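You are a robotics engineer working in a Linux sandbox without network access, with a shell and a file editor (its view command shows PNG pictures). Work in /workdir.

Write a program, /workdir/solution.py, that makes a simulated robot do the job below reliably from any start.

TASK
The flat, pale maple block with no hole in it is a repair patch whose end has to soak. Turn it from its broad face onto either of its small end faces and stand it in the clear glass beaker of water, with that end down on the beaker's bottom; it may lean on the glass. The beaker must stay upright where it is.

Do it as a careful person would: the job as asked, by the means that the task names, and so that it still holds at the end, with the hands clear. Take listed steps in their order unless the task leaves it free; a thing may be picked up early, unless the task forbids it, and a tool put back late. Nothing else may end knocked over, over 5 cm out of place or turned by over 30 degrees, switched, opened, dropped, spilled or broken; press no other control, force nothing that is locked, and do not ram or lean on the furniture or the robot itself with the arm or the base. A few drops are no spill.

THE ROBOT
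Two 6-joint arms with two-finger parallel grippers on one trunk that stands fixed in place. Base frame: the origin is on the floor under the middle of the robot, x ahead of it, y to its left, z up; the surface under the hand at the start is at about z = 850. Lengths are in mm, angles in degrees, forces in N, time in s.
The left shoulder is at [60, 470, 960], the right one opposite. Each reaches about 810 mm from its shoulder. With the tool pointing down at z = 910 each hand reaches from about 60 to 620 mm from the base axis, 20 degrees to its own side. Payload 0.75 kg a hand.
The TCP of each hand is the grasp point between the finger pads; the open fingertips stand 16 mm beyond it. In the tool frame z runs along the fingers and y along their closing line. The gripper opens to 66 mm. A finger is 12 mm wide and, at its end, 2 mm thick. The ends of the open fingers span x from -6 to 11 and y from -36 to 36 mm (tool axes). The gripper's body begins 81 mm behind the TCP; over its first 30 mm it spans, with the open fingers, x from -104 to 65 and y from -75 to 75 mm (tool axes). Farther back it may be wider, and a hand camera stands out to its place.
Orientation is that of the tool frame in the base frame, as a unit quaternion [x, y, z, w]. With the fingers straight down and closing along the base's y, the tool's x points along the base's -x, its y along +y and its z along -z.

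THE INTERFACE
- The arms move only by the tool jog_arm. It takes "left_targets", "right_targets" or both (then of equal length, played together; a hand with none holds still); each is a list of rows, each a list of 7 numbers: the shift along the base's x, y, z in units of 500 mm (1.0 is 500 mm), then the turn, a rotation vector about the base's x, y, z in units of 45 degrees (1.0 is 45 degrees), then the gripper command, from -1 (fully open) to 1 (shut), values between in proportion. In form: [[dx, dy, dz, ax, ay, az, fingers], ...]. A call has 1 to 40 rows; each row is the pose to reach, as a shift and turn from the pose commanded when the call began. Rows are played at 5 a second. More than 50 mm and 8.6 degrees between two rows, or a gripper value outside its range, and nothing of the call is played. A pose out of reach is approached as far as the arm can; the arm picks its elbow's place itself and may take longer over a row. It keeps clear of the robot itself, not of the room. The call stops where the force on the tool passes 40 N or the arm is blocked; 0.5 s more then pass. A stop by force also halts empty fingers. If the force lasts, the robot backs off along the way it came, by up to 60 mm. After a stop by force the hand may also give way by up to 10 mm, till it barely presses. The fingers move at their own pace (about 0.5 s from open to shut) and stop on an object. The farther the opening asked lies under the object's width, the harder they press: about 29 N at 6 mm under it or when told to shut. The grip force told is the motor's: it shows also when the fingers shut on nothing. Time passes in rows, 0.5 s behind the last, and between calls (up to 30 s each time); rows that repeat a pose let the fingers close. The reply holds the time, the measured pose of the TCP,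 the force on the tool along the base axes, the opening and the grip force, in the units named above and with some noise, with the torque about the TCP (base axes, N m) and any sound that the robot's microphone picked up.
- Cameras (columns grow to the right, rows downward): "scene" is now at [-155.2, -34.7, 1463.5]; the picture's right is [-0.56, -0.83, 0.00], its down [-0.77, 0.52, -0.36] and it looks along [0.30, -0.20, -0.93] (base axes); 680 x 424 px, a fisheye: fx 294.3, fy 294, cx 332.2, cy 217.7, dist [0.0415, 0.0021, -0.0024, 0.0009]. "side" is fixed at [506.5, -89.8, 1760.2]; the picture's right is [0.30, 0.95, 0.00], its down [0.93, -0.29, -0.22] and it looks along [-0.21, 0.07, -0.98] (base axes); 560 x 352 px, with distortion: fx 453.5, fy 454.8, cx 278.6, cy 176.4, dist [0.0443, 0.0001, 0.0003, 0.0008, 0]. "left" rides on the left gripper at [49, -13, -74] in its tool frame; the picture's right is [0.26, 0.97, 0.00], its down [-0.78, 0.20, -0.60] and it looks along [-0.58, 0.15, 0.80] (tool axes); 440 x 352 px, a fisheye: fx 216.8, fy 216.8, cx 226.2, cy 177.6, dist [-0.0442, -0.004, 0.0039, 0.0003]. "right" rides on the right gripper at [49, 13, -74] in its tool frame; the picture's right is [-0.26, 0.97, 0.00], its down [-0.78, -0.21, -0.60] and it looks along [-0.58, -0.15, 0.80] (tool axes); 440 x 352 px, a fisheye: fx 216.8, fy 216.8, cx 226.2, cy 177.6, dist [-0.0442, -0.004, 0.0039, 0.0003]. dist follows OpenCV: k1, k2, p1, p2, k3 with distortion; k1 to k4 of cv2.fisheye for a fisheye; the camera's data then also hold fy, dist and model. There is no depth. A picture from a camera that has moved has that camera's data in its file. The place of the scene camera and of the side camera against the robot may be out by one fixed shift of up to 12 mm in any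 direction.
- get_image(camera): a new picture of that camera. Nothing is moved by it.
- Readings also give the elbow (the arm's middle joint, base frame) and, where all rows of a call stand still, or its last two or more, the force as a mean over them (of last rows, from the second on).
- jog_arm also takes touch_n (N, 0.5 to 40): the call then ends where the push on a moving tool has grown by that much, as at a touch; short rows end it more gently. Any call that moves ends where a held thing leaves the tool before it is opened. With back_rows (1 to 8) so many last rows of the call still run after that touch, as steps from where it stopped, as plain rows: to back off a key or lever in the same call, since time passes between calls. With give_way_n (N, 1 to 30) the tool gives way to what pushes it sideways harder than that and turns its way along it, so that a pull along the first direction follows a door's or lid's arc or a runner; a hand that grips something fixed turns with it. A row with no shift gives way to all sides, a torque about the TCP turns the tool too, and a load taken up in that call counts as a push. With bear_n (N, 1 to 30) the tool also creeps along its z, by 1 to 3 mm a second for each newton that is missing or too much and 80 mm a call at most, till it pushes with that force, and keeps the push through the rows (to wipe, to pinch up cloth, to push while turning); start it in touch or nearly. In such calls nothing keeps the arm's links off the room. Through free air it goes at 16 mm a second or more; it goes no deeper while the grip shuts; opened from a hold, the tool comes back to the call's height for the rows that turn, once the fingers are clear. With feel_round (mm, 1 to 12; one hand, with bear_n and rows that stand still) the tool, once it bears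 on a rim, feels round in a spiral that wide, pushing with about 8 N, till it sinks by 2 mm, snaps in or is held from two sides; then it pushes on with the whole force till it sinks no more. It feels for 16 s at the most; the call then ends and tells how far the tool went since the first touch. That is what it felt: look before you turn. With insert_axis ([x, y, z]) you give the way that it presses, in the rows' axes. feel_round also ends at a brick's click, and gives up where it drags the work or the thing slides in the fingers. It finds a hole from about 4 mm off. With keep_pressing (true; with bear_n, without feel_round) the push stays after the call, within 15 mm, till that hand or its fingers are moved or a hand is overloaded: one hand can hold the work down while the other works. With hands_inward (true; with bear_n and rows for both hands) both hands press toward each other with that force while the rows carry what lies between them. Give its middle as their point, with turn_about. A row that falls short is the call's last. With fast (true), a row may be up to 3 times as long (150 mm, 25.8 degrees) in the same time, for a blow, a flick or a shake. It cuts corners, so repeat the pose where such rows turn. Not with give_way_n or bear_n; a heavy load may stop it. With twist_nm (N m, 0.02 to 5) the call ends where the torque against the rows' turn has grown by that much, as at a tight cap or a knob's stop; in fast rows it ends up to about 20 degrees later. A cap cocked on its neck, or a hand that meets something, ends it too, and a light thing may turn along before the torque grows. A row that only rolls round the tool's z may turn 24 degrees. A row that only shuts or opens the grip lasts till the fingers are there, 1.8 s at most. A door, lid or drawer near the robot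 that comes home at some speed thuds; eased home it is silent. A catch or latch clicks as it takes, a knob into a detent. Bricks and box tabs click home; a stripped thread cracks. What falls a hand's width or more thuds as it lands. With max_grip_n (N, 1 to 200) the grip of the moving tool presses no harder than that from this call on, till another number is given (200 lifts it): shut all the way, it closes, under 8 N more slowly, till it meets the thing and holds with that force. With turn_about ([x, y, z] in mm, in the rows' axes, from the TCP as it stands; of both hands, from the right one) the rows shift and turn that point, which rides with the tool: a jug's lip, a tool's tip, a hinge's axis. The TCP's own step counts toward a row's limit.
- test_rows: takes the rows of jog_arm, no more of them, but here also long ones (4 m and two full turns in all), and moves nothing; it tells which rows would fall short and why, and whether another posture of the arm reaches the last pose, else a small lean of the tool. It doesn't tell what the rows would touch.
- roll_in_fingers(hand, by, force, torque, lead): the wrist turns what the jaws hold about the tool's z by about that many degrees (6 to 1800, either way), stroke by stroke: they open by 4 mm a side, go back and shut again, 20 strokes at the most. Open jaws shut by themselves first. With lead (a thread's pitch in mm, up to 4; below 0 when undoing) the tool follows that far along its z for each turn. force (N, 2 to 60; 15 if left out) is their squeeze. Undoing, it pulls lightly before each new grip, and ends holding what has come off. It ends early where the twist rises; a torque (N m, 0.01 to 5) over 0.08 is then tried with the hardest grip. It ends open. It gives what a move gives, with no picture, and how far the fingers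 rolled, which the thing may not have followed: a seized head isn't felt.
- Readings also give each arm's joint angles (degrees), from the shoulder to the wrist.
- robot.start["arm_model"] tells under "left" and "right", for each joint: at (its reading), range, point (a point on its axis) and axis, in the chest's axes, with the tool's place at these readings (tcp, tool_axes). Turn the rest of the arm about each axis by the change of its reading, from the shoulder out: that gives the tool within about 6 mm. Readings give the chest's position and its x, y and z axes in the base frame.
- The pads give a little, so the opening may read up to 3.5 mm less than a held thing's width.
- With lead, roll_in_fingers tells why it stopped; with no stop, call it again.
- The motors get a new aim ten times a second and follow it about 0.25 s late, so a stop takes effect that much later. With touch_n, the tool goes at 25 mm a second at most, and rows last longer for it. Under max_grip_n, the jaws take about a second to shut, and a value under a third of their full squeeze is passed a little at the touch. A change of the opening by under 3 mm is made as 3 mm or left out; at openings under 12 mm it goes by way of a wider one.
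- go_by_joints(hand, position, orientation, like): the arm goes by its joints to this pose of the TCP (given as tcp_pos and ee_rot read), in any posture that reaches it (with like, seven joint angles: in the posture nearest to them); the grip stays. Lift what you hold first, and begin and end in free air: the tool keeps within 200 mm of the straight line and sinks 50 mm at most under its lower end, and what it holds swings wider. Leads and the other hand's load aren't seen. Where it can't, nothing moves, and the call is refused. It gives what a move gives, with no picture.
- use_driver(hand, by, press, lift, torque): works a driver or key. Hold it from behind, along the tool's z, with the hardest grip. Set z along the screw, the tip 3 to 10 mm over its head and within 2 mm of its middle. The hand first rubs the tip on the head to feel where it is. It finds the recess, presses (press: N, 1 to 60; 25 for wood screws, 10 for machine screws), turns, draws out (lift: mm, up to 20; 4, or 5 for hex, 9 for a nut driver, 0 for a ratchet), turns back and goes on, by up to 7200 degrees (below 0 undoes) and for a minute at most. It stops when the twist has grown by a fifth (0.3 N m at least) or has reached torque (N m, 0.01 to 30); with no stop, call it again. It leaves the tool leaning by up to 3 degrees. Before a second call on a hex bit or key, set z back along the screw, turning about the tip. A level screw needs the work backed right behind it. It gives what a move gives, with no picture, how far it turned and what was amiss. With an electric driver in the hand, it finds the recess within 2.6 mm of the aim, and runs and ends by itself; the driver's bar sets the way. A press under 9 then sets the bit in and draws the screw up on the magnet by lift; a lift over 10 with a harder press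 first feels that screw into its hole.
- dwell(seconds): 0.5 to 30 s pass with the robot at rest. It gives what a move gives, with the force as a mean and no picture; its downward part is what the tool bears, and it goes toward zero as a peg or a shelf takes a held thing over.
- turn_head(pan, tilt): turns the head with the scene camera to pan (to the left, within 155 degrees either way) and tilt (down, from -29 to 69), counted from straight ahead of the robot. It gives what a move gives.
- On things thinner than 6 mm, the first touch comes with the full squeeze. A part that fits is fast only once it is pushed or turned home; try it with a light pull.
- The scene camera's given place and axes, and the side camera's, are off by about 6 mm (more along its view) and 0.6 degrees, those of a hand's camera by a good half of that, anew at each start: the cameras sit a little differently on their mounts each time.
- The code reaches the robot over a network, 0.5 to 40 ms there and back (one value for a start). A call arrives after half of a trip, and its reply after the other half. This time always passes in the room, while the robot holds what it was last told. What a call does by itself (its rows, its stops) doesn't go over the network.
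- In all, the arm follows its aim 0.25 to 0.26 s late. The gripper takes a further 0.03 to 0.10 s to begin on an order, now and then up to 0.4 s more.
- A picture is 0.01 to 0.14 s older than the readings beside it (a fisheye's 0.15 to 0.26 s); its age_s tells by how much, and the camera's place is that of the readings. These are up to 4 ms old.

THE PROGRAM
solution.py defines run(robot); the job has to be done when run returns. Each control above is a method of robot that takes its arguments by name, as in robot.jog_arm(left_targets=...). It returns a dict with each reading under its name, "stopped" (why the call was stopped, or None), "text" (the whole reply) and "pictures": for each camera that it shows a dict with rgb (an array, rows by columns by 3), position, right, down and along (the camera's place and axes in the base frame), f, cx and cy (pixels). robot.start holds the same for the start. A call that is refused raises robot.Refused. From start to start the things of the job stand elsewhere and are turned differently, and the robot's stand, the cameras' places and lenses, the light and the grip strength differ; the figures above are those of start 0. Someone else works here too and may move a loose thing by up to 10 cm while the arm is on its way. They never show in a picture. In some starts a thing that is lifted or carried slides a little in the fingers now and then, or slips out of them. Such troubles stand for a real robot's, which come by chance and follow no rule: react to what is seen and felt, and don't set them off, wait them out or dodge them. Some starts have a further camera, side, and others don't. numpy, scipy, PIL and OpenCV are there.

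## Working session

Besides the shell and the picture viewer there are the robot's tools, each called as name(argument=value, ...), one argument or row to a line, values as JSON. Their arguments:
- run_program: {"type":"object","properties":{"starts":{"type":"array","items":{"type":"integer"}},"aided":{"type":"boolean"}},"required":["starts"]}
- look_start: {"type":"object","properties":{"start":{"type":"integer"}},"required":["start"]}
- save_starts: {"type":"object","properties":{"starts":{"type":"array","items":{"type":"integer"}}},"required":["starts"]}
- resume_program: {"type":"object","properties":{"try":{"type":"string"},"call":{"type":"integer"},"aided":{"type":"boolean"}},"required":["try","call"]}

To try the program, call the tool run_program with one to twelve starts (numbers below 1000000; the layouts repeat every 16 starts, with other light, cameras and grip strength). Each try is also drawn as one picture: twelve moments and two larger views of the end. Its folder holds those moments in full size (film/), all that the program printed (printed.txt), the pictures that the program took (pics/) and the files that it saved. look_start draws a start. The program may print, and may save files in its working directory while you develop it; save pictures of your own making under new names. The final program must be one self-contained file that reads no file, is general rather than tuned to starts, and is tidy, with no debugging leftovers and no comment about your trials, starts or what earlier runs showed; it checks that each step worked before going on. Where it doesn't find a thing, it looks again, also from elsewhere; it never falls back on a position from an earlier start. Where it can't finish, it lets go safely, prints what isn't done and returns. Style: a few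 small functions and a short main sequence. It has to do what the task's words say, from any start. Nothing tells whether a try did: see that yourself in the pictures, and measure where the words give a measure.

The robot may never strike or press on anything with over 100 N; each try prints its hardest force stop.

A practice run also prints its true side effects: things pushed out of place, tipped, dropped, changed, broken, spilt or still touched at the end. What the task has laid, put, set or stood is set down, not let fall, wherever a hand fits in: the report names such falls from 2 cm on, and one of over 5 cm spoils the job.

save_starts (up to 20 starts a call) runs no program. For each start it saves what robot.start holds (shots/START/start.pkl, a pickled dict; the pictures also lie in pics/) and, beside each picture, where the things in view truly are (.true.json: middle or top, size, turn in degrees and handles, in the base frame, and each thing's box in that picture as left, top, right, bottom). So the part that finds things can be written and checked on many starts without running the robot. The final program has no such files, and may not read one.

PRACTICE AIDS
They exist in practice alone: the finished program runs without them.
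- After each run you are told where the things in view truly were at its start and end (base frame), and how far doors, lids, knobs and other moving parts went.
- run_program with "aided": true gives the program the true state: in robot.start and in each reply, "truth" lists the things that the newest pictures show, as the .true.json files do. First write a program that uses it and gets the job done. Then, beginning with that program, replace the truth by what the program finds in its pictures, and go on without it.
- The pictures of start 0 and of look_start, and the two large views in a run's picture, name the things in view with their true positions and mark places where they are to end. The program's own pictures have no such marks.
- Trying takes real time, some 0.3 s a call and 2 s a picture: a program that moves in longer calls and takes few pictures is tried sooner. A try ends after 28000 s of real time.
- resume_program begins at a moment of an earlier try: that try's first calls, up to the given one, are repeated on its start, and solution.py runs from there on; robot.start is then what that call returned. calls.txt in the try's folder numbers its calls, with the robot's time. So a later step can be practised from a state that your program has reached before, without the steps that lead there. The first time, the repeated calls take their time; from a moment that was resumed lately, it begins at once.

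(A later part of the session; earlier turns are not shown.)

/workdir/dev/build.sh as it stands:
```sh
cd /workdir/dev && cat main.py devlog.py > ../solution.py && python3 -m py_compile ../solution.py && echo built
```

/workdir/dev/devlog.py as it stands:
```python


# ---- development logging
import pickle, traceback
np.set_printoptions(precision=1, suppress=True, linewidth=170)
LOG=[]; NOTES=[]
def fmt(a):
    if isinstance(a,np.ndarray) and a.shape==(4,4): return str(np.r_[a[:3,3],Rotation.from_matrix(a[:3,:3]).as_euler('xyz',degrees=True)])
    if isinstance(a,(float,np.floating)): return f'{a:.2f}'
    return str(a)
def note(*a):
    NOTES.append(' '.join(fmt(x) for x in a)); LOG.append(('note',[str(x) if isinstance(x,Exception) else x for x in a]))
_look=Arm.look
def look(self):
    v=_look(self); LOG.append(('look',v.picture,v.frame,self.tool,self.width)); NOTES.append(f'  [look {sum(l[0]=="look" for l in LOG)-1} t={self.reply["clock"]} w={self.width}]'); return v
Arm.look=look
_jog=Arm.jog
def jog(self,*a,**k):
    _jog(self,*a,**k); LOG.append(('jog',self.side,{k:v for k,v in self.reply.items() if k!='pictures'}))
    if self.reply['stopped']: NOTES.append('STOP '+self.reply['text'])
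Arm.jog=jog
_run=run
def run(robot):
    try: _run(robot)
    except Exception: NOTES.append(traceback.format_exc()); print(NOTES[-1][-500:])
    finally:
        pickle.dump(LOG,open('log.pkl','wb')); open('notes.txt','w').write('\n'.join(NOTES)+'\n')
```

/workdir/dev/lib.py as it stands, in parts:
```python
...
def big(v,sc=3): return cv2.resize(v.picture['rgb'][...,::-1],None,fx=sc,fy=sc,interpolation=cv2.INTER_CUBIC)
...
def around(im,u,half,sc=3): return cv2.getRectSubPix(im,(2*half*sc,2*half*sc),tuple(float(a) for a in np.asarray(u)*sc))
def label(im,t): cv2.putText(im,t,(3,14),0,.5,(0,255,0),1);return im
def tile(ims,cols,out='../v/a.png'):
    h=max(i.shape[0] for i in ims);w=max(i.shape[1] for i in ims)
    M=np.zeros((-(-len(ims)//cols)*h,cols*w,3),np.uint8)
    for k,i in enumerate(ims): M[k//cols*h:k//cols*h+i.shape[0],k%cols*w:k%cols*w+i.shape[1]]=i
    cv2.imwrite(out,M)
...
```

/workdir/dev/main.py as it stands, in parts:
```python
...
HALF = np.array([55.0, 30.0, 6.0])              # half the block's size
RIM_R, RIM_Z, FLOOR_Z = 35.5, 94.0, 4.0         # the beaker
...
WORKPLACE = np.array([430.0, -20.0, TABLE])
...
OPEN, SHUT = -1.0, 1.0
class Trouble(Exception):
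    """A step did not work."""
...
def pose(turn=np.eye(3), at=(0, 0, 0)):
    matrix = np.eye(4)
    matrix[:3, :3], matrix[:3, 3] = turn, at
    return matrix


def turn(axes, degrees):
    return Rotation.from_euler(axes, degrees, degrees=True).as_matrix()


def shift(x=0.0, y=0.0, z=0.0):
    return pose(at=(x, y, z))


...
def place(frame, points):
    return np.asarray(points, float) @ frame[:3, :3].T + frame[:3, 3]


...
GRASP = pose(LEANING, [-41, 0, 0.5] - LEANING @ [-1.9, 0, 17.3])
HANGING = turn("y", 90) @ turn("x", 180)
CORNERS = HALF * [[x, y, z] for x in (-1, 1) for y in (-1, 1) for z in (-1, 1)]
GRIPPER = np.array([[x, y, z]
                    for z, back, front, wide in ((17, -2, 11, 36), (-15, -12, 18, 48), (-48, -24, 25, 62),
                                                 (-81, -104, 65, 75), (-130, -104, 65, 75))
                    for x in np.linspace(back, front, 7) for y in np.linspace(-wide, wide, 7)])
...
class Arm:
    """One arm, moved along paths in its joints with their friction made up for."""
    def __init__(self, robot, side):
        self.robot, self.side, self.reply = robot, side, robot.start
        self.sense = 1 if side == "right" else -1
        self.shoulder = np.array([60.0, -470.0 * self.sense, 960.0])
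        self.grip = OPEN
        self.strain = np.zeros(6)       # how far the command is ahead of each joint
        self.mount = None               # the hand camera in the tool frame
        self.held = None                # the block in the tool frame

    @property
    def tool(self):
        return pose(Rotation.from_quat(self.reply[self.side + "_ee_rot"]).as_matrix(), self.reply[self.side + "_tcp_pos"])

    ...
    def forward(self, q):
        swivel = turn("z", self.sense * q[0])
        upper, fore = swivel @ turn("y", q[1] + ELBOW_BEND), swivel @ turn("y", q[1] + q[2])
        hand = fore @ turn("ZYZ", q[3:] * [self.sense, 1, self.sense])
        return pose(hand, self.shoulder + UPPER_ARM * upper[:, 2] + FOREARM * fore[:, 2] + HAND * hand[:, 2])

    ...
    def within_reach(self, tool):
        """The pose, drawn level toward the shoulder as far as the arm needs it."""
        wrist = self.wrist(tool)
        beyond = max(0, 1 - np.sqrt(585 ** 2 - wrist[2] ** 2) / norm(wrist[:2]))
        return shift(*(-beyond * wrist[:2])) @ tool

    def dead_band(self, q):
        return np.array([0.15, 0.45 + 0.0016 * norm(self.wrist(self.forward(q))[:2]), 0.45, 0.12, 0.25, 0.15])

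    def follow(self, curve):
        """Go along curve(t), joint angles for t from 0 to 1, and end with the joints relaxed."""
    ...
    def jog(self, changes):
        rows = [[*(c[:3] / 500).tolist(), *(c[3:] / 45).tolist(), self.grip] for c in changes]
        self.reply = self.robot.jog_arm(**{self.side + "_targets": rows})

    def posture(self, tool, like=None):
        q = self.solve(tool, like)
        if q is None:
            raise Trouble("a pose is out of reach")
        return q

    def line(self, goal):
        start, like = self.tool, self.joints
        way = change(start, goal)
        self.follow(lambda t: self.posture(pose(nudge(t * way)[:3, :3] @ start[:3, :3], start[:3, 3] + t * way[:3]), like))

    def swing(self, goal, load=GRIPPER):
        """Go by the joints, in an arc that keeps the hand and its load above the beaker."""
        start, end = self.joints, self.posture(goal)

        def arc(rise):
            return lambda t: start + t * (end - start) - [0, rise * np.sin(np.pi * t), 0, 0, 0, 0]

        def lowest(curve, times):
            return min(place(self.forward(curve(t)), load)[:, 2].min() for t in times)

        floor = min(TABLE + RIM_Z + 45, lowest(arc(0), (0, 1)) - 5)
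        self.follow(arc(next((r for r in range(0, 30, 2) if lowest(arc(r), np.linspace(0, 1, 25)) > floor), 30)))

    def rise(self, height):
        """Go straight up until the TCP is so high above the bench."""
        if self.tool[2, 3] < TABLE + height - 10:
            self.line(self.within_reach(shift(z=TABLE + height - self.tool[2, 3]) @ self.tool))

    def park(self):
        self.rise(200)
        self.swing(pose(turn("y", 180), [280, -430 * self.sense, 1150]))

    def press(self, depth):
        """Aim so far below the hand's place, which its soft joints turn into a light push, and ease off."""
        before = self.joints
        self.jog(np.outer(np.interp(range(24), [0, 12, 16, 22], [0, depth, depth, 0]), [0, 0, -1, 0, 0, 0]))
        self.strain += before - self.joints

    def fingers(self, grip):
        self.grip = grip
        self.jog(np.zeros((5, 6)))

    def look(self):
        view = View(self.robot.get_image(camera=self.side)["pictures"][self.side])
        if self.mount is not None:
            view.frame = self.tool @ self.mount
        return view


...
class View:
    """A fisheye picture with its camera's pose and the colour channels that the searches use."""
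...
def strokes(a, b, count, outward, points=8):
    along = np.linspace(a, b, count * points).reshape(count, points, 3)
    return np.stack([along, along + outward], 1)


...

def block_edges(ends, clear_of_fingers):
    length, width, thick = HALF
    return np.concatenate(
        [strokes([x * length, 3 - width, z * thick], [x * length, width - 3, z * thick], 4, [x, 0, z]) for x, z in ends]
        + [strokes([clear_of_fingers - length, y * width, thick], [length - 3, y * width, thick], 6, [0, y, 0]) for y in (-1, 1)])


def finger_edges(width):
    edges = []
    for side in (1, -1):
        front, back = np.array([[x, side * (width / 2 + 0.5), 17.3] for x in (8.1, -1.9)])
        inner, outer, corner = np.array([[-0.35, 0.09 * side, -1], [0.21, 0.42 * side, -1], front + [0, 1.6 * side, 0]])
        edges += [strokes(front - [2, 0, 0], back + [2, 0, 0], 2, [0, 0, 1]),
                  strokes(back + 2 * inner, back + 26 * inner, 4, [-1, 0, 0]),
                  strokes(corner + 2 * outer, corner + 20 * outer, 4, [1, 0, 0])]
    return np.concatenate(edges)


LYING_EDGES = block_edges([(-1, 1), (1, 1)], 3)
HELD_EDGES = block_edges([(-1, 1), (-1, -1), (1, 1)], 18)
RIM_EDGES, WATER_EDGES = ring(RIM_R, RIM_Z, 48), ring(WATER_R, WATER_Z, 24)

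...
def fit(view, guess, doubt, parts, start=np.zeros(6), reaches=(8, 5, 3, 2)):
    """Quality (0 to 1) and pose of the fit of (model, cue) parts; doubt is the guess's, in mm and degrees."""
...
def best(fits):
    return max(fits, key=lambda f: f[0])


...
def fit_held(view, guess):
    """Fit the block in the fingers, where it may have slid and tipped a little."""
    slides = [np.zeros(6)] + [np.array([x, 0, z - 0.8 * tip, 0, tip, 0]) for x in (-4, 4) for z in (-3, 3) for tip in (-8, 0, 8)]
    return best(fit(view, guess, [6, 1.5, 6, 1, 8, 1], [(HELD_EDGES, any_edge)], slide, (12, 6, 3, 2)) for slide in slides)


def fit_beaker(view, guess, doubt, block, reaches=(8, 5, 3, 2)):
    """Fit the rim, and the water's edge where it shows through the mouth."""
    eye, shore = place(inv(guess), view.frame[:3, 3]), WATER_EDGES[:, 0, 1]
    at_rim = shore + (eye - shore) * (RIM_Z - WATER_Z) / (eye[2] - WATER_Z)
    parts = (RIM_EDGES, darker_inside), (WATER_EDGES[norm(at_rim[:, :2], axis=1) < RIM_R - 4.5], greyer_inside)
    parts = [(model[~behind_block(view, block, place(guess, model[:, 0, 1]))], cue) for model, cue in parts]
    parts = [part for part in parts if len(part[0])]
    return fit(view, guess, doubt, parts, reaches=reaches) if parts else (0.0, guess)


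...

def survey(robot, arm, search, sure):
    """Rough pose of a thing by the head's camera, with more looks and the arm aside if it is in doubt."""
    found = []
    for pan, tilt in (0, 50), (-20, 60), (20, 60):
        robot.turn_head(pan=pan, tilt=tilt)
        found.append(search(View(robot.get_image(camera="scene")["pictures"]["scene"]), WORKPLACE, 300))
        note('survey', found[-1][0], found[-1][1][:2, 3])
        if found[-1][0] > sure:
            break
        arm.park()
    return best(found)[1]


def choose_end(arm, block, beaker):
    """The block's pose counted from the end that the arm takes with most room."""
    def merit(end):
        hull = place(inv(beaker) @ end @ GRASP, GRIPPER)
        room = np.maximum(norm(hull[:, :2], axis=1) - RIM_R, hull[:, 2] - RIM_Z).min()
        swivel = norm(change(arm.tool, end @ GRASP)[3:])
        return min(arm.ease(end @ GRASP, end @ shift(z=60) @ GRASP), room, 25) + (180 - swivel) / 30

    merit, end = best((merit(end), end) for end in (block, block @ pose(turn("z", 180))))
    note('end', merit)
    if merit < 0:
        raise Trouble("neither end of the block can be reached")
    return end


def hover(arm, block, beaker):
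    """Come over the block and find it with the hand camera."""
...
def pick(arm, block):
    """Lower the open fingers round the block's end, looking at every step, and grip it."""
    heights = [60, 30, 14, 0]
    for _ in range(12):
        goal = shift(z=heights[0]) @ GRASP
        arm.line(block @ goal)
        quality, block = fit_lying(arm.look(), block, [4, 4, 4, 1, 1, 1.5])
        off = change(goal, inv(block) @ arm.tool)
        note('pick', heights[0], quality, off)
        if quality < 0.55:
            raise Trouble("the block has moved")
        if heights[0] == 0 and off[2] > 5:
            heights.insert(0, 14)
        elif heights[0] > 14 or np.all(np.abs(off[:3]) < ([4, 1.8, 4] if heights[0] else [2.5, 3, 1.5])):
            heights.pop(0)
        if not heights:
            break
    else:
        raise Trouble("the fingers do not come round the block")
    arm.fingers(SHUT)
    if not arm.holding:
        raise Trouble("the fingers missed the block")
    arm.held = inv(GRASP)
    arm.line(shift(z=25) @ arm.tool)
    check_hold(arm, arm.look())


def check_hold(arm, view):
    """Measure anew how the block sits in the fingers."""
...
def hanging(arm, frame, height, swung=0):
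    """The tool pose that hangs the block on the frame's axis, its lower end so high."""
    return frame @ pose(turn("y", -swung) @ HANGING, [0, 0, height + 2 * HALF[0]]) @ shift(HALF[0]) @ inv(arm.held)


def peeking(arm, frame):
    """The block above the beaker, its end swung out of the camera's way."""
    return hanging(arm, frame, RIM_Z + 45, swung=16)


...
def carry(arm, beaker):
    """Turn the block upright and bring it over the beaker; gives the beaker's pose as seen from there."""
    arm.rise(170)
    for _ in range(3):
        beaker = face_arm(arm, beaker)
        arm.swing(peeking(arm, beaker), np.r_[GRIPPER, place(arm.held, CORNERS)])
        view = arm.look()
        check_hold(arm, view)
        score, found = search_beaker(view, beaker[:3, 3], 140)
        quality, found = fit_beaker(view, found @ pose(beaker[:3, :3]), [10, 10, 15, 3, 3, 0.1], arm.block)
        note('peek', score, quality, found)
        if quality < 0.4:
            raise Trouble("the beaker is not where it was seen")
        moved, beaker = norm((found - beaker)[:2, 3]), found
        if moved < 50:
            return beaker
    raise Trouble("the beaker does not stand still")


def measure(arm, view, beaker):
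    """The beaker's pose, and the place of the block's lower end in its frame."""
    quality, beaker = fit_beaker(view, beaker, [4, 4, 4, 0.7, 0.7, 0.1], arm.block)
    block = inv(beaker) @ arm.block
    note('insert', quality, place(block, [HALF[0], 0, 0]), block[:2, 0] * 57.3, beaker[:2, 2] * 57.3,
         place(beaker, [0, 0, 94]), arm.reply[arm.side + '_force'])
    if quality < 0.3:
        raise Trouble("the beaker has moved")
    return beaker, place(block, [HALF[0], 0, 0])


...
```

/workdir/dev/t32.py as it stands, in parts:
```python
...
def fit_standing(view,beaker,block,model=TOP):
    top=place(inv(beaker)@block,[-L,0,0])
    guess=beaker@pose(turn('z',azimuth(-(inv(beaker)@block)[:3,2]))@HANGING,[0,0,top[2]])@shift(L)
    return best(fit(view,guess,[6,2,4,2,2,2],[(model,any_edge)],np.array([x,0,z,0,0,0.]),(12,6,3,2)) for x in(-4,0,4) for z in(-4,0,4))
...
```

```bash
cd /workdir/dev; cp main.py main_v2.py; python3 - <<'E'
s=open('main.py').read()
s=s.replace("np.array([0.15, 0.45 + 0.0016","np.array([0.12, 0.45 + 0.0016")
s=s.replace("""        self.held = None                # the block in the tool frame
""","""        self.held = None                # the block in the tool frame
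        self.source = None              # the tool's pose where it took the block
""")
a=s.index("    def press(self");b=s.index("    def fingers(self")
s=s[:a]+'''    def inch(self, miss):
        """Make miss(tool) small with as few of the arm's joints as will do, since each adds its own error."""
        start = self.joints
        slopes = np.column_stack([miss(self.forward(start + step)) - miss(self.tool) for step in np.eye(6)])
        steps = [np.linalg.pinv(slopes * [*used, 0, 0, 0]) @ -miss(self.tool) for used in np.ndindex(2, 2, 2)][1:]
        step = min(steps, key=lambda s: norm(miss(self.forward(start + s))) + 0.4 * np.sum(np.abs(s) > 1e-6))
        note('inch', step[:3] * 10)
        self.follow(lambda t: start + t * step)

    def press(self, force):
        """Aim below the hand's place, which the soft joints turn into about this push (N), and ease off."""
        before, depth = self.joints, force * (norm(self.tool[:2, 3] - self.shoulder[:2]) / 385) ** 2
        self.jog(np.outer(np.interp(range(24), [0, 12, 16, 22], [0, depth, depth, 0]), [0, 0, -1, 0, 0, 0]))
        self.strain += before - self.joints

'''+s[b:]
s=s.replace('''    def swing(self, goal, load=GRIPPER):
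        """Go by the joints, in an arc that keeps the hand and its load above the beaker."""
        start, end = self.joints, self.posture(goal)
''','''    def swing(self, goal):
        """Go by the joints, in an arc that keeps the hand and its load above the beaker."""
        start, end = self.joints, self.posture(goal)
        load = np.r_[GRIPPER, place(self.held, CORNERS)] if self.holding else GRIPPER
''')
s=s.replace('''RIM_EDGES, WATER_EDGES =''','''END_EDGES = np.concatenate([block_edges([(-1, 1), (-1, -1)], 2, 18, 2)]
                           + [strokes(HALF * [-1, y, -0.8], HALF * [-1, y, 0.8], 2, [0, y, 0]) for y in (-1, 1)])
RIM_EDGES, WATER_EDGES =''')
a=s.index("def block_edges");b=s.index("def finger_edges")
s=s[:a]+'''def block_edges(ends, first, last, count):
    """The edges across these ends of the block, and those along it from first to last."""
    length, width, thick = HALF
    return np.concatenate(
        [strokes([x * length, 3 - width, z * thick], [x * length, width - 3, z * thick], 4, [x, 0, z]) for x, z in ends]
        + [strokes([first - length, y * width, thick], [last - length, y * width, thick], count, [0, y, 0]) for y in (-1, 1)])


'''+s[b:]
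s=s.replace("block_edges([(-1, 1), (1, 1)], 3)","block_edges([(-1, 1), (1, 1)], 3, 107, 6)").replace("(1, 1)], 18)","(1, 1)], 18, 107, 6)")
s=s.replace('''def fit_beaker(''','''def fit_standing(view, beaker, height):
    """Fit the upper end of the block as it stands in the beaker, its lower end at about this height."""
    guess = beaker @ pose(HANGING, [0, 0, height + HALF[0]])
    return best(fit(view, guess, [6, 2, 4, 2, 2, 2], [(END_EDGES, any_edge)], np.array([x, 0, z, 0, 0, 0.0]), (12, 6, 3, 2))
                for x in (-4, 0, 4) for z in (-4, 0, 4))


def fit_beaker(''')
s=s.replace("def fit_beaker(view, guess, doubt, block, reaches=(8, 5, 3, 2)):","def fit_beaker(view, guess, block, doubt=(4, 4, 4, 0.7, 0.7, 0.1)):")
s=s.replace("return fit(view, guess, doubt, parts, reaches=reaches) if parts","return fit(view, guess, doubt, parts) if parts")
a=s.index("def survey(");b=s.index("def choose_end")
s=s[:a]+'''def overviews(robot, arm):
    """Pictures of the workplace: by the head's camera, again with the arm aside, then by the hand's."""
    for pan, tilt in (0, 50), (-20, 60), (20, 60):
        robot.turn_head(pan=pan, tilt=tilt)
        yield View(robot.get_image(camera="scene")["pictures"]["scene"])
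        arm.park()
    arm.swing(pose(turn("y", 180), [280, -100 * arm.sense, 1150]))
    yield arm.look()


def survey(robot, arm, search, sure):
    """Rough pose of a thing, from as many pictures as it takes to be sure."""
    found = []
    for view in overviews(robot, arm):
        found.append(search(view, WORKPLACE, 300))
        note('survey', found[-1][0], found[-1][1][:2, 3])
        if found[-1][0] > sure:
            break
    score, frame = best(found)
    if score < 0.6 * sure:
        raise Trouble("the block or the beaker is not in sight")
    return frame


'''+s[b:]
s=s.replace("    arm.held = inv(GRASP)\n","    arm.held, arm.source = inv(GRASP), arm.tool\n")
s=s.replace("arm.swing(peeking(arm, beaker), np.r_[GRIPPER, place(arm.held, CORNERS)])","arm.swing(peeking(arm, beaker))")
s=s.replace("[10, 10, 15, 3, 3, 0.1], arm.block)","arm.block, [10, 10, 15, 3, 3, 0.1])")
a=s.index("def measure(")
s=s[:a]+'''def lower_end(block, beaker):
    """Where the block's lower end is: ahead of the beaker's axis, aside of it, and how high."""
    return place(inv(beaker) @ block, [HALF[0], 0, 0])


def watch(arm, beaker):
    """Measure the hold and the beaker anew."""
    view = arm.look()
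    check_hold(arm, view)
    quality, beaker = fit_beaker(view, beaker, arm.block)
    block = inv(beaker) @ arm.block
    note('insert', quality, place(block, [HALF[0], 0, 0]), block[:2, 0] * 57.3, beaker[:2, 2] * 57.3,
         place(beaker, [0, 0, 94]), arm.reply[arm.side + '_force'])
    if quality < 0.3:
        raise Trouble("the beaker has moved")
    return beaker


def enter(arm, beaker):
    """Line the block's end up with the mouth and put it in."""
    for height in RIM_Z + 25, RIM_Z + 9:
        arm.line(hanging(arm, beaker, height))
        beaker = watch(arm, beaker)
    for _ in range(20):
        ahead, aside, height = lower_end(arm.block, beaker)
        if height < RIM_Z - 4:
            return beaker
        overhang = np.hypot(abs(ahead) + HALF[2], abs(aside) + HALF[1]) - norm(HALF[1:])
        goal = RIM_Z - 11 if overhang < 1 and height > RIM_Z + 1.5 else RIM_Z + 8
        note('step', goal, overhang)
        arm.inch(lambda tool: (lower_end(tool @ arm.held, beaker) - [0, 0, goal]) * [0.35, 1, 0.2])
        beaker = watch(arm, beaker)
    raise Trouble("the block does not go into the beaker")


def gap_below(arm, beaker):
    """How far the block that stands in the beaker is above its bottom; infinite if it is not seen there."""
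    view = arm.look()
    quality, beaker = fit_beaker(view, beaker, beaker @ pose(HANGING, [0, 0, FLOOR_Z + HALF[0]]))
    seen, block = fit_standing(view, beaker, FLOOR_Z + 2)
    gap = place(inv(beaker) @ block, [-HALF[0], 0, 0])[2] - 2 * HALF[0] - FLOOR_Z
    note('gap', quality, seen, gap, place(beaker, [0, 0, 94]), beaker[:2, 2] * 57.3)
    return gap if quality > 0.25 and seen > 0.55 else np.inf


def lower(arm, beaker):
    """Let the block down and seat it on the beaker's bottom, where it fits snugly."""
    for height in 55, 25, FLOOR_Z + 1:
        arm.line(hanging(arm, beaker, height))
        quality, seen = fit_beaker(arm.look(), beaker, arm.block)
        beaker = seen if quality > 0.3 else beaker
        note('lower', quality, lower_end(arm.block, beaker), place(beaker, [0, 0, 94]), beaker[:2, 2] * 57.3, arm.reply[arm.side + '_force'])
    for force in 15, 22:
        arm.press(force)
        if gap_below(arm, beaker) < 2:
            break
    return beaker


def let_go(arm, beaker):
    arm.fingers(OPEN)
    arm.line(shift(z=45) @ arm.tool)
    print("The block stands in the beaker." if gap_below(arm, beaker) < 4 else "Not done: the block is not seen on the beaker's bottom.")
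    arm.park()


def put_back(arm):
    """Lay the block down where it was taken."""
    arm.park()
    arm.swing(arm.within_reach(shift(z=130) @ arm.source))
    arm.line(shift(z=20) @ arm.source)
    arm.line(arm.source)
    arm.fingers(OPEN)


def withdraw(arm, keep):
    """Take the hand aside; a block that is still well held may stay in it."""
    if arm.holding:
        arm.rise(230)
        if not keep or fit_held(arm.look(), arm.block)[0] < 0.5:
            put_back(arm)
    if not arm.holding:
        arm.fingers(OPEN)
        arm.look()
    arm.park()


def run(robot):
    arm = Arm(robot, "right")
    Arm(robot, "left").park()
    for attempt in range(7):
        try:
            if attempt:
                withdraw(arm, keep=attempt % 3)
            if attempt == 6:
                break
            beaker = survey(robot, arm, search_beaker, 0.5)
            if not arm.holding:
                pick(arm, hover(arm, survey(robot, arm, search_block, 0.7), beaker))
            return let_go(arm, lower(arm, enter(arm, carry(arm, beaker))))
        except (Trouble, robot.Refused) as trouble:
            note('trouble', trouble)
            print(trouble, arm.reply['clock'], arm.tool[:3, 3])
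    print("Not done: the block does not stand in the beaker.")
'''
open('main.py','w').write(s)
E
sh build.sh; cd ..; python3 -c "import solution"; grep -n "Refused" dev/*.py | head -5
```

```text
built
dev/main.py:720:        except (Trouble, robot.Refused) as trouble:
```

run_program(
  starts=[17,19,24,25,26,27,29,30,31,32,33,34],
)

```text
start 17: the program ran to its end; ended at 142 s after 77 calls; force stops 0; side effects: none; picture: runs/016_start17/film.png
truly, at the start (base frame, mm): maple repair patch middle [395.0, -110.0, 856.0], turned 84.0 degrees; lab beaker middle [376.0, 80.0, 897.0], turned 74.0 degrees
truly, at the end (base frame, mm): maple repair patch middle [375.0, 85.0, 909.0], turned 20.0 degrees; lab beaker middle [375.0, 84.0, 897.0], turned 70.0 degrees
the block has moved 18.9 [ 384.4 -158.   929.7]
Not done: the block is not seen on the beaker's bottom.

start 19: the program ran to its end; ended at 88 s after 49 calls; force stops 0; side effects: none; picture: runs/016_start19/film.png
truly, at the start (base frame, mm): maple repair patch middle [414.0, -118.0, 856.0], turned -42.0 degrees; lab beaker middle [446.0, 165.0, 897.0], turned -77.0 degrees
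truly, at the end (base frame, mm): maple repair patch middle [448.0, 159.0, 909.0], turned 76.0 degrees; lab beaker middle [449.0, 162.0, 897.0], turned -80.0 degrees
The block stands in the beaker.

start 24: the program ran to its end; ended at 183 s after 103 calls; force stops 0; side effects: none; picture: runs/016_start24/film.png
truly, at the start (base frame, mm): maple repair patch middle [386.0, -119.0, 856.0], turned 28.0 degrees; lab beaker middle [423.0, 125.0, 897.0], turned -125.0 degrees
truly, at the end (base frame, mm): maple repair patch middle [426.0, 122.0, 909.0], turned 84.0 degrees; lab beaker middle [427.0, 125.0, 897.0], turned -124.0 degrees
the block has moved 16.1 [ 347.9 -150.8  922.3]
the arm was stopped (stopped in row 7 (right hand): the held thing left the tool; the commanded pose is now the measured one) 52.2 [340.4 -59.6 980.5]
the arm was stopped (stopped in row 8 (right hand): the held thing left the tool; the commanded pose is now the measured one) 86.1 [334.2 -69.4 893.2]
The block stands in the beaker.

start 25: the program ran to its end; ended at 115 s after 65 calls; force stops 0; side effects: none; picture: runs/016_start25/film.png
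truly, at the start (base frame, mm): maple repair patch middle [438.0, -141.0, 856.0], turned -103.0 degrees; lab beaker middle [431.0, 44.0, 897.0], turned 137.0 degrees
truly, at the end (base frame, mm): maple repair patch middle [435.0, 49.0, 909.0], turned -36.0 degrees; lab beaker middle [435.0, 48.0, 897.0], turned 140.0 degrees
The block stands in the beaker.

start 26: the program ran to its end; ended at 162 s after 85 calls; force stops 0; side effects: none; picture: runs/016_start26/film.png
truly, at the start (base frame, mm): maple repair patch middle [380.0, -109.0, 856.0], turned -100.0 degrees; lab beaker middle [420.0, 15.0, 897.0], turned -143.0 degrees
truly, at the end (base frame, mm): maple repair patch middle [418.0, 12.0, 909.0], turned -163.0 degrees; lab beaker middle [420.0, 13.0, 897.0], turned -142.0 degrees
the arm was stopped (stopped in row 8 (right hand): the held thing left the tool; the commanded pose is now the measured one) 29.1 [ 371.9 -157.   896.6]
the arm was stopped (stopped in row 8 (right hand): the held thing left the tool; the commanded pose is now the measured one) 65.0 [ 369.3 -159.6  895.7]
The block stands in the beaker.

start 27: the program ran to its end; ended at 86 s after 51 calls; force stops 0; side effects: none; picture: runs/016_start27/film.png
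truly, at the start (base frame, mm): maple repair patch middle [291.0, -203.0, 856.0], turned -55.0 degrees; lab beaker middle [391.0, 49.0, 897.0], turned 92.0 degrees
truly, at the end (base frame, mm): maple repair patch middle [386.0, 50.0, 909.0], turned -69.0 degrees; lab beaker middle [386.0, 47.0, 897.0], turned 88.0 degrees
The block stands in the beaker.

start 29: the program ran to its end; ended at 109 s after 63 calls; force stops 0; side effects: none; picture: runs/016_start29/film.png
truly, at the start (base frame, mm): maple repair patch middle [354.0, -193.0, 856.0], turned 21.0 degrees; lab beaker middle [365.0, 7.0, 897.0], turned 166.0 degrees
truly, at the end (base frame, mm): maple repair patch middle [366.0, 7.0, 909.0], turned -177.0 degrees; lab beaker middle [367.0, 6.0, 897.0], turned 170.0 degrees
the block has moved 18.5 [ 308.1 -206.3  903.1]
The block stands in the beaker.

start 30: the program ran to its end; ended at 83 s after 45 calls; force stops 0; side effects: none; picture: runs/016_start30/film.png
truly, at the start (base frame, mm): maple repair patch middle [370.0, -193.0, 856.0], turned 166.0 degrees; lab beaker middle [382.0, 64.0, 897.0], turned 19.0 degrees
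truly, at the end (base frame, mm): maple repair patch middle [385.0, 66.0, 909.0], turned -76.0 degrees; lab beaker middle [383.0, 66.0, 897.0], turned 20.0 degrees
The block stands in the beaker.

start 31: the program ran to its end; ended at 128 s after 69 calls; force stops 0; side effects: none; picture: runs/016_start31/film.png
truly, at the start (base frame, mm): maple repair patch middle [266.0, -105.0, 856.0], turned -105.0 degrees; lab beaker middle [372.0, 132.0, 897.0], turned -122.0 degrees
truly, at the end (base frame, mm): maple repair patch middle [373.0, 128.0, 909.0], turned -146.0 degrees; lab beaker middle [374.0, 129.0, 897.0], turned -127.0 degrees
the block has moved 17.9 [ 254.4 -166.3  920.8]
The block stands in the beaker.

start 32: the program ran to its end; ended at 110 s after 61 calls; force stops 0; side effects: none; picture: runs/016_start32/film.png
truly, at the start (base frame, mm): maple repair patch middle [368.0, -114.0, 856.0], turned -30.0 degrees; lab beaker middle [530.0, -28.0, 897.0], turned 76.0 degrees
truly, at the end (base frame, mm): maple repair patch middle [527.0, -26.0, 909.0], turned 81.0 degrees; lab beaker middle [527.0, -28.0, 897.0], turned 71.0 degrees
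the block has moved 15.0 [327.7 -89.2 905.9]
The block stands in the beaker.

start 33: the program ran to its end; ended at 208 s after 128 calls; force stops 0; side effects: none; picture: runs/016_start33/film.png
truly, at the start (base frame, mm): maple repair patch middle [395.0, -110.0, 856.0], turned 84.0 degrees; lab beaker middle [376.0, 80.0, 897.0], turned 74.0 degrees
truly, at the end (base frame, mm): maple repair patch middle [366.0, 86.0, 909.0], turned 97.0 degrees; lab beaker middle [366.0, 83.0, 897.0], turned 65.0 degrees
the block does not go into the beaker 102.4 [ 367.3   61.6 1042.3]
The block stands in the beaker.

start 34: the program ran to its end; ended at 142 s after 81 calls; force stops 0; side effects: none; picture: runs/016_start34/film.png
truly, at the start (base frame, mm): maple repair patch middle [323.0, -94.0, 856.0], turned 178.0 degrees; lab beaker middle [425.0, 91.0, 897.0], turned 70.0 degrees
truly, at the end (base frame, mm): maple repair patch middle [425.0, 98.0, 909.0], turned -106.0 degrees; lab beaker middle [425.0, 94.0, 897.0], turned 76.0 degrees
the block has moved 34.7 [267.8 -89.2 900.5]
The block stands in the beaker.
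```

```bash
cd /workdir/runs; for s in 26 24; do grep -E "^(fingers|pick 0|pick 14|held|trouble|hover|STOP|survey|peek)|look" 016_start$s/notes.txt | cut -c1-110 | awk '/look/{l=$2 " " $3 " " $4;next}{print l,$0}' | head -30; echo; done
```

```text
 survey 0.81 [428.  24.]
 survey 0.92 [ 391.3 -102.8]
0 t=15.6 w=66.0] fingers 0.56 [-5.2 -1.7  3.1  0.1 -0.  -0.1]
1 t=15.6 w=66.0] hover 1.00 0.94 [ 380.6 -111.8  852.3   -0.7    0.5   79.8]
4 t=22.6 w=66.0] pick 14 0.85 [-1.2  0.3 -0.7  0.2  0.2 -0.1]
5 t=24.7 w=66.0] pick 0 0.80 [-0.4 -0.9  0.7  0.2  0.3  0.2]
5 t=24.7 w=66.0] STOP clock: 29.1
5 t=24.7 w=66.0] trouble the arm was stopped (stopped in row 8 (right hand): the held thing left the tool; the commanded pose i
6 t=31.9 w=66.0] survey 0.79 [428.  24.]
6 t=31.9 w=66.0] survey 0.95 [ 390.  -108.4]
7 t=51.7 w=66.0] hover 0.99 0.95 [ 378.7 -114.2  852.5   -0.5    0.5   79.3]
10 t=58.6 w=66.0] pick 14 0.84 [-0.9 -0.8  0.1  0.2  0.1 -0. ]
11 t=60.7 w=66.0] pick 0 0.69 [-0.6 -0.5  0.5  0.2  0.  -0.2]
11 t=60.7 w=66.0] STOP clock: 65.0
11 t=60.7 w=66.0] trouble the arm was stopped (stopped in row 8 (right hand): the held thing left the tool; the commanded pose i
12 t=67.4 w=65.8] survey 0.80 [428.  22.]
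12 t=67.4 w=65.8] survey 0.95 [ 391.7 -110.7]
13 t=87.3 w=65.8] hover 1.00 0.94 [ 379.  -117.4  852.4   -0.5    0.5   80.1]
16 t=94.2 w=65.8] pick 14 0.82 [-0.5  0.7 -0.5  0.  -0.   0.1]
17 t=96.2 w=65.8] pick 0 0.74 [-0.1 -0.7  1.2 -0.1  0.1  0.1]
18 t=100.3 w=59.0] held 0.84 [ 1.1  0.4 -1.5 -0.4 -0.1 -0.2]
19 t=115.9 w=59.0] held 0.83 [ 0.1  0.2 -0.9 -0.1  0.6  0.4]
19 t=115.9 w=59.0] peek 1.00 0.75 [420.6  16.  853.4   0.5   0.2   3.2]
20 t=119.3 w=59.0] held 0.90 [ 0.6  0.3 -1.2  0.1  0.4  0.3]
21 t=121.9 w=59.0] held 0.89 [ 0.5  0.3 -1.1  0.   0.4  0.3]
22 t=124.4 w=59.0] held 0.90 [ 0.6  0.3 -1.2  0.   0.4  0.2]
23 t=127.0 w=59.0] held 0.83 [ 0.6  0.3 -1.2 -0.   0.4  0.1]

 survey 0.69 [412. 136.]
 survey 0.84 [ 377.5 -101.1]
0 t=13.1 w=66.0] fingers 0.57 [ 5.   2.5 -4.8  0.1 -0.  -0.2]
1 t=13.1 w=66.0] hover 0.79 0.85 [ 395.4 -130.7  850.1   -5.3    0.2   30.9]
2 t=16.1 w=66.0] trouble the block has moved
3 t=17.7 w=66.0] survey 0.70 [412. 136.]
3 t=17.7 w=66.0] survey 0.98 [368.2 -21. ]
4 t=36.2 w=66.0] hover 0.93 0.90 [385.9 -44.  851.5  -4.2   0.   32.2]
7 t=43.1 w=66.0] pick 14 0.84 [-0.3  0.1 -1.3 -0.  -0.1  0. ]
8 t=45.1 w=66.0] pick 0 0.84 [-0.4 -1.9 -0.3  0.3  0.1  0.1]
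9 t=49.2 w=59.1] held 0.80 [ 2.1  0.5  0.1 -0.4 -0.3  0.1]
9 t=49.2 w=59.1] STOP clock: 52.2
9 t=49.2 w=59.1] trouble the arm was stopped (stopped in row 7 (right hand): the held thing left the tool; the commanded pose i
10 t=54.1 w=66.0] survey 0.72 [412. 136.]
10 t=54.1 w=66.0] survey 0.98 [361.6 -29.5]
11 t=72.9 w=66.0] hover 0.91 0.89 [378.7 -50.7 850.8  -4.   -0.4  33.3]
14 t=79.9 w=66.0] pick 14 0.88 [-0.7  0.4 -0.   0.2 -0.  -0.1]
15 t=82.0 w=66.0] pick 0 0.87 [-1.7 -1.9  0.8 -0.1 -0.2  0.4]
15 t=82.0 w=66.0] STOP clock: 86.1
15 t=82.0 w=66.0] trouble the arm was stopped (stopped in row 8 (right hand): the held thing left the tool; the commanded pose i
16 t=88.0 w=65.3] survey 0.72 [412. 136.]
16 t=88.0 w=65.3] survey 0.93 [362.6 -31.2]
17 t=107.6 w=65.3] hover 0.92 0.87 [378.3 -53.5 850.3  -5.2   0.1  33.2]
20 t=114.5 w=65.3] pick 14 0.88 [-0.4 -1.5 -1.7  0.2  0.1 -0. ]
21 t=116.5 w=65.3] pick 0 0.87 [-1.6 -2.4  1.8 -0.4 -0.   0. ]
22 t=118.6 w=65.3] pick 0 0.87 [ 2.   1.7  1.3  0.6 -0.1 -0.3]
23 t=122.5 w=59.1] held 0.81 [-1.1 -0.5 -1.5 -0.1 -0.2 -0.8]
24 t=138.8 w=59.1] held 0.93 [-1.9 -0.6 -1.2 -0.4  0.6 -0.7]
24 t=138.8 w=59.1] peek 0.89 0.67 [430.7 127.2 843.8  -4.5   0.8  89.8]
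25 t=142.1 w=59.1] held 0.92 [-1.7 -0.7 -1.2 -0.5  0.5 -0.7]
```

```bash
cd /workdir/runs; grep -A28 "STOP" 016_start26/notes.txt | head -34 | cut -c1-220; ls 016_start26 016_start26/film | head -40; cd ../dev; cat > t33.py <<'E'
exec(open('lib.py').read())
ims=[]
for s,idx in (('26',(5,11,17,18)),('24',(8,9,15,23))):
    V=load('../runs/016_start'+s)
    for i in idx: ims.append(label(around(big(V[i],2),[210,165],110,2)[50:390],f'{s} {i}'))
tile(ims,4)
E
python3 t33.py
```

```text
STOP clock: 29.1
left_tcp_pos: [279.2, 432.3, 1155.7]
left_ee_rot: [0.0, 1.0, -0.007, -0.001]
left_force: [0.2, -0.9, -0.6]
left_ft_torque: [-0.06, -0.07, -0.01]
left_width: 66.0
left_grasp_force: 0.0
left_joint angles: [9.0, -22.9, 0.0, 94.2, 0.9, 108.7, 9.2]
left_elbow: [-1.0, 479.9, 1260.0]
right_tcp_pos: [371.9, -157.0, 896.6]
right_ee_rot: [-0.632, 0.751, 0.121, 0.15]
right_force: [7.5, 4.4, 2.8]
right_ft_torque: [-0.27, 0.29, 0.13]
right_width: 0.0
right_grasp_force: 19.3
right_joint angles: [38.8, 13.1, 0.0, 108.5, 20.8, 43.1, -54.7]
right_elbow: [158.1, -391.1, 1239.0]
right joints allow a turn about the tool's z of: [230.0, -120.0]
chest position: [-0.1, -0.1, 960.1]
chest axes: [[1.0, 0.0, 0.0], [0.0, 1.0, 0.0], [0.0, 0.0, 1.0]]
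head pan, tilt: [0.1, 50.0]
stopped in row 8 (right hand): the held thing left the tool; the commanded pose is now the measured one
trouble the arm was stopped (stopped in row 8 (right hand): the held thing left the tool; the commanded pose is now the measured one)
  [look 6 t=31.9 w=66.0]
survey 0.79 [428.  24.]
survey 0.95 [ 390.  -108.4]
end 28.26
  [look 7 t=51.7 w=66.0]
end 30.95
--
STOP clock: 65.0
left_tcp_pos: [279.1, 432.5, 1155.9]
left_ee_rot: [0.0, 1.0, -0.007, -0.001]
left_force: [0.4, 0.3, -0.5]
016_start26:
calls.txt
film
film.png
log.pkl
notes.txt
pics
printed.txt
solution.py

016_start26/film:
00_0s.png
01_9s.png
02_21s.png
03_42s.png
04_44s.png
05_65s.png
06_78s.png
07_87s.png
08_100s.png
09_122s.png
10_139s.png
11_162s.png
```

View /workdir/v/a.png

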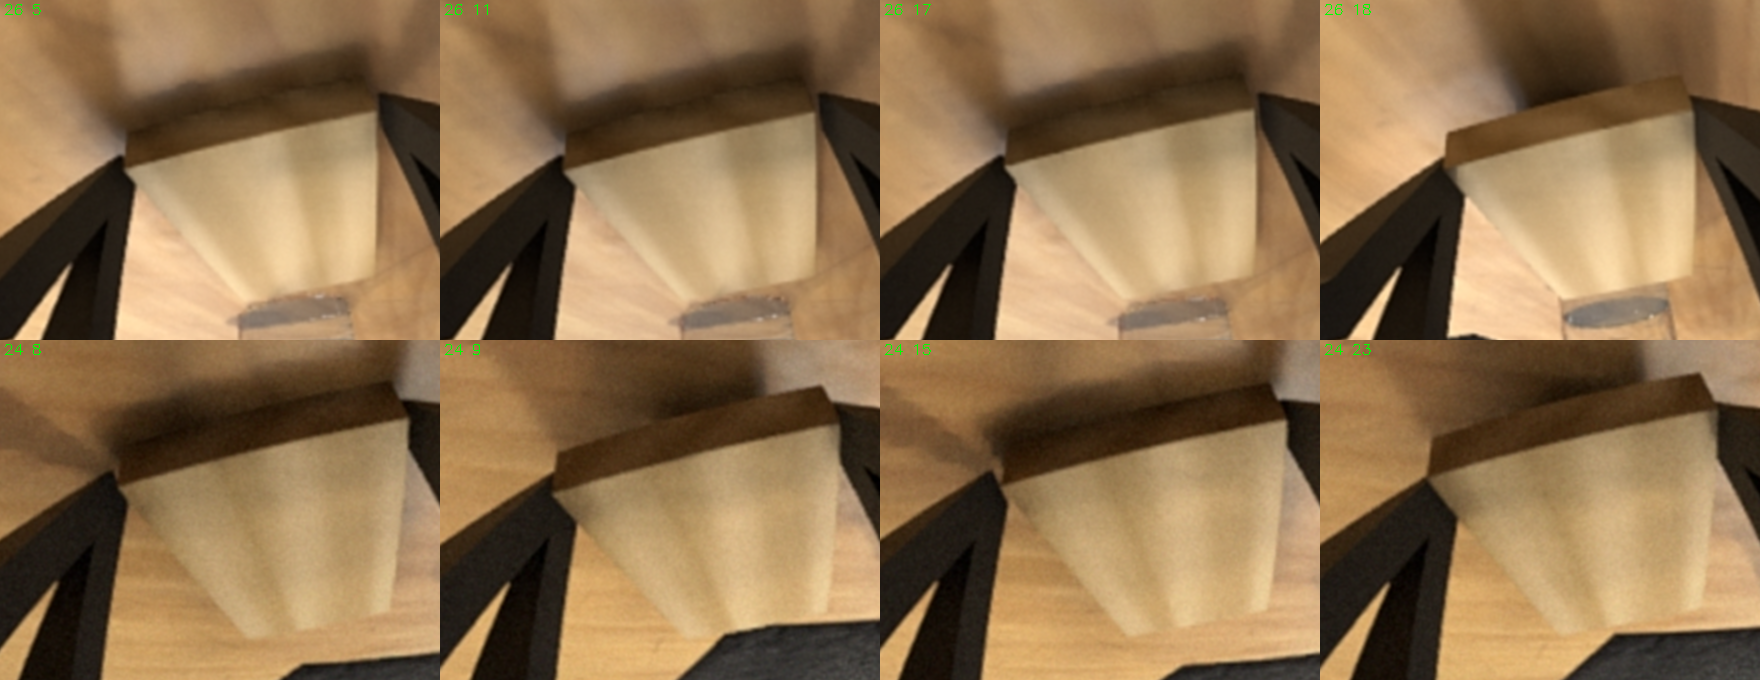

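```bash
cd /workdir/dev; cat > t34.py <<'E'
import pickle,glob,sys,numpy as np
np.set_printoptions(precision=1,suppress=True,linewidth=200)
for p in sorted(sum((glob.glob(f'../runs/{a}_*') for a in sys.argv[1:]),[])):
    L=pickle.load(open(p+'/log.pkl','rb'));last=None;out=[];gf=[];r=None;contact=False
    for i,g in enumerate(L):
        if g[0]=='jog' and g[1]=='right':
            r=g[2]
            if 55<r['right_width']<62: gf.append(r['right_grasp_force'])
            if r['stopped']: out.append(f'OUT z={r["right_tcp_pos"][2]:.0f}')
        if g[0]=='note':
            n=g[1]
            if n[0]=='pick': last=None
            if n[0]=='held':
                h=np.array(n[2]);nx=next((x[1] for x in L[i+1:] if x[0]=='note'),[''])
                ht=[x[2] for x in nx if isinstance(x,np.ndarray) and x.shape==(3,)][:1] if nx[0]=='insert' else None
                if ht and ht[0]<75: continue
                if last is None and (np.abs(h[:3]).max()>3.5 or np.abs(h[3:]).max()>2): out.append(f'first {h}')
                if last is not None and (np.abs(h-last)[:3].max()>3.5 or np.abs(h-last)[3:].max()>2): out.append(f'{nx[0]}{"@%.0f"%ht[0] if ht else ""} {(h-last)[[0,2,4]]}')
                last=h
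    print(p[8:],f'grip {np.median(gf):.0f}' if gf else '','; '.join(out))
E
python3 t34.py 009 015 016
```

```text
009_start0 grip 29 peek [ 1.2 -1.9  2.3]; insert@99 [ 0.9  1.8 -2.7]
009_start10 grip 33 peek [ 3.8 -4.5  4.9]
009_start11 grip 33 insert@94 [-0.3  2.  -2.3]
009_start12 grip 22 
009_start13 grip 30 
009_start2 grip 22 
009_start3 grip 28 first [ 3.6 -0.1  0.2 -0.2  0.3 -0.3]
009_start5 grip 23 
009_start6 grip 33 
009_start7 grip 29 first [ 0.8  1.8  1.2 -1.1 -1.6 -2.1]; OUT z=965
009_start8 grip 21 
009_start9 grip 33 
015_start14 grip 23 peek [ 1.7 -5.4  5.9]; insert@83 [ 0.1  3.4 -3.9]
015_start15 grip 27 peek [8.3 1.1 0.3]
015_start16 grip 33 
015_start17 grip 29 insert@94 [-0.8  2.6 -2.3]; insert@93 [-0.4  2.6 -3.5]
015_start18 grip 33 
015_start19 grip 33 
015_start20 grip 28 
015_start21 grip 33 peek [-1.2 -4.   5.3]
015_start22 grip 28 
015_start23 grip 33 peek [-3.2 -2.   5.3]
015_start24 grip 32 
015_start28 grip 33 peek [-0.2 -3.2  4.5]
016_start17 grip 29 
016_start19 grip 33 
016_start24 grip 32 OUT z=980; OUT z=893
016_start25 grip 31 peek [ 0.1 -3.2  3.9]
016_start26 grip 27 OUT z=897; OUT z=896
016_start27 grip 24 
016_start29 grip 24 peek [ 5.4 -0.5  1.8]
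016_start30 grip 23 
016_start31 grip 33 peek [-1.6 -2.8  4.7]
016_start32 grip 27 
016_start33 grip 27 
016_start34 grip 33 peek [ 9.1  2.3 -2.3]
```

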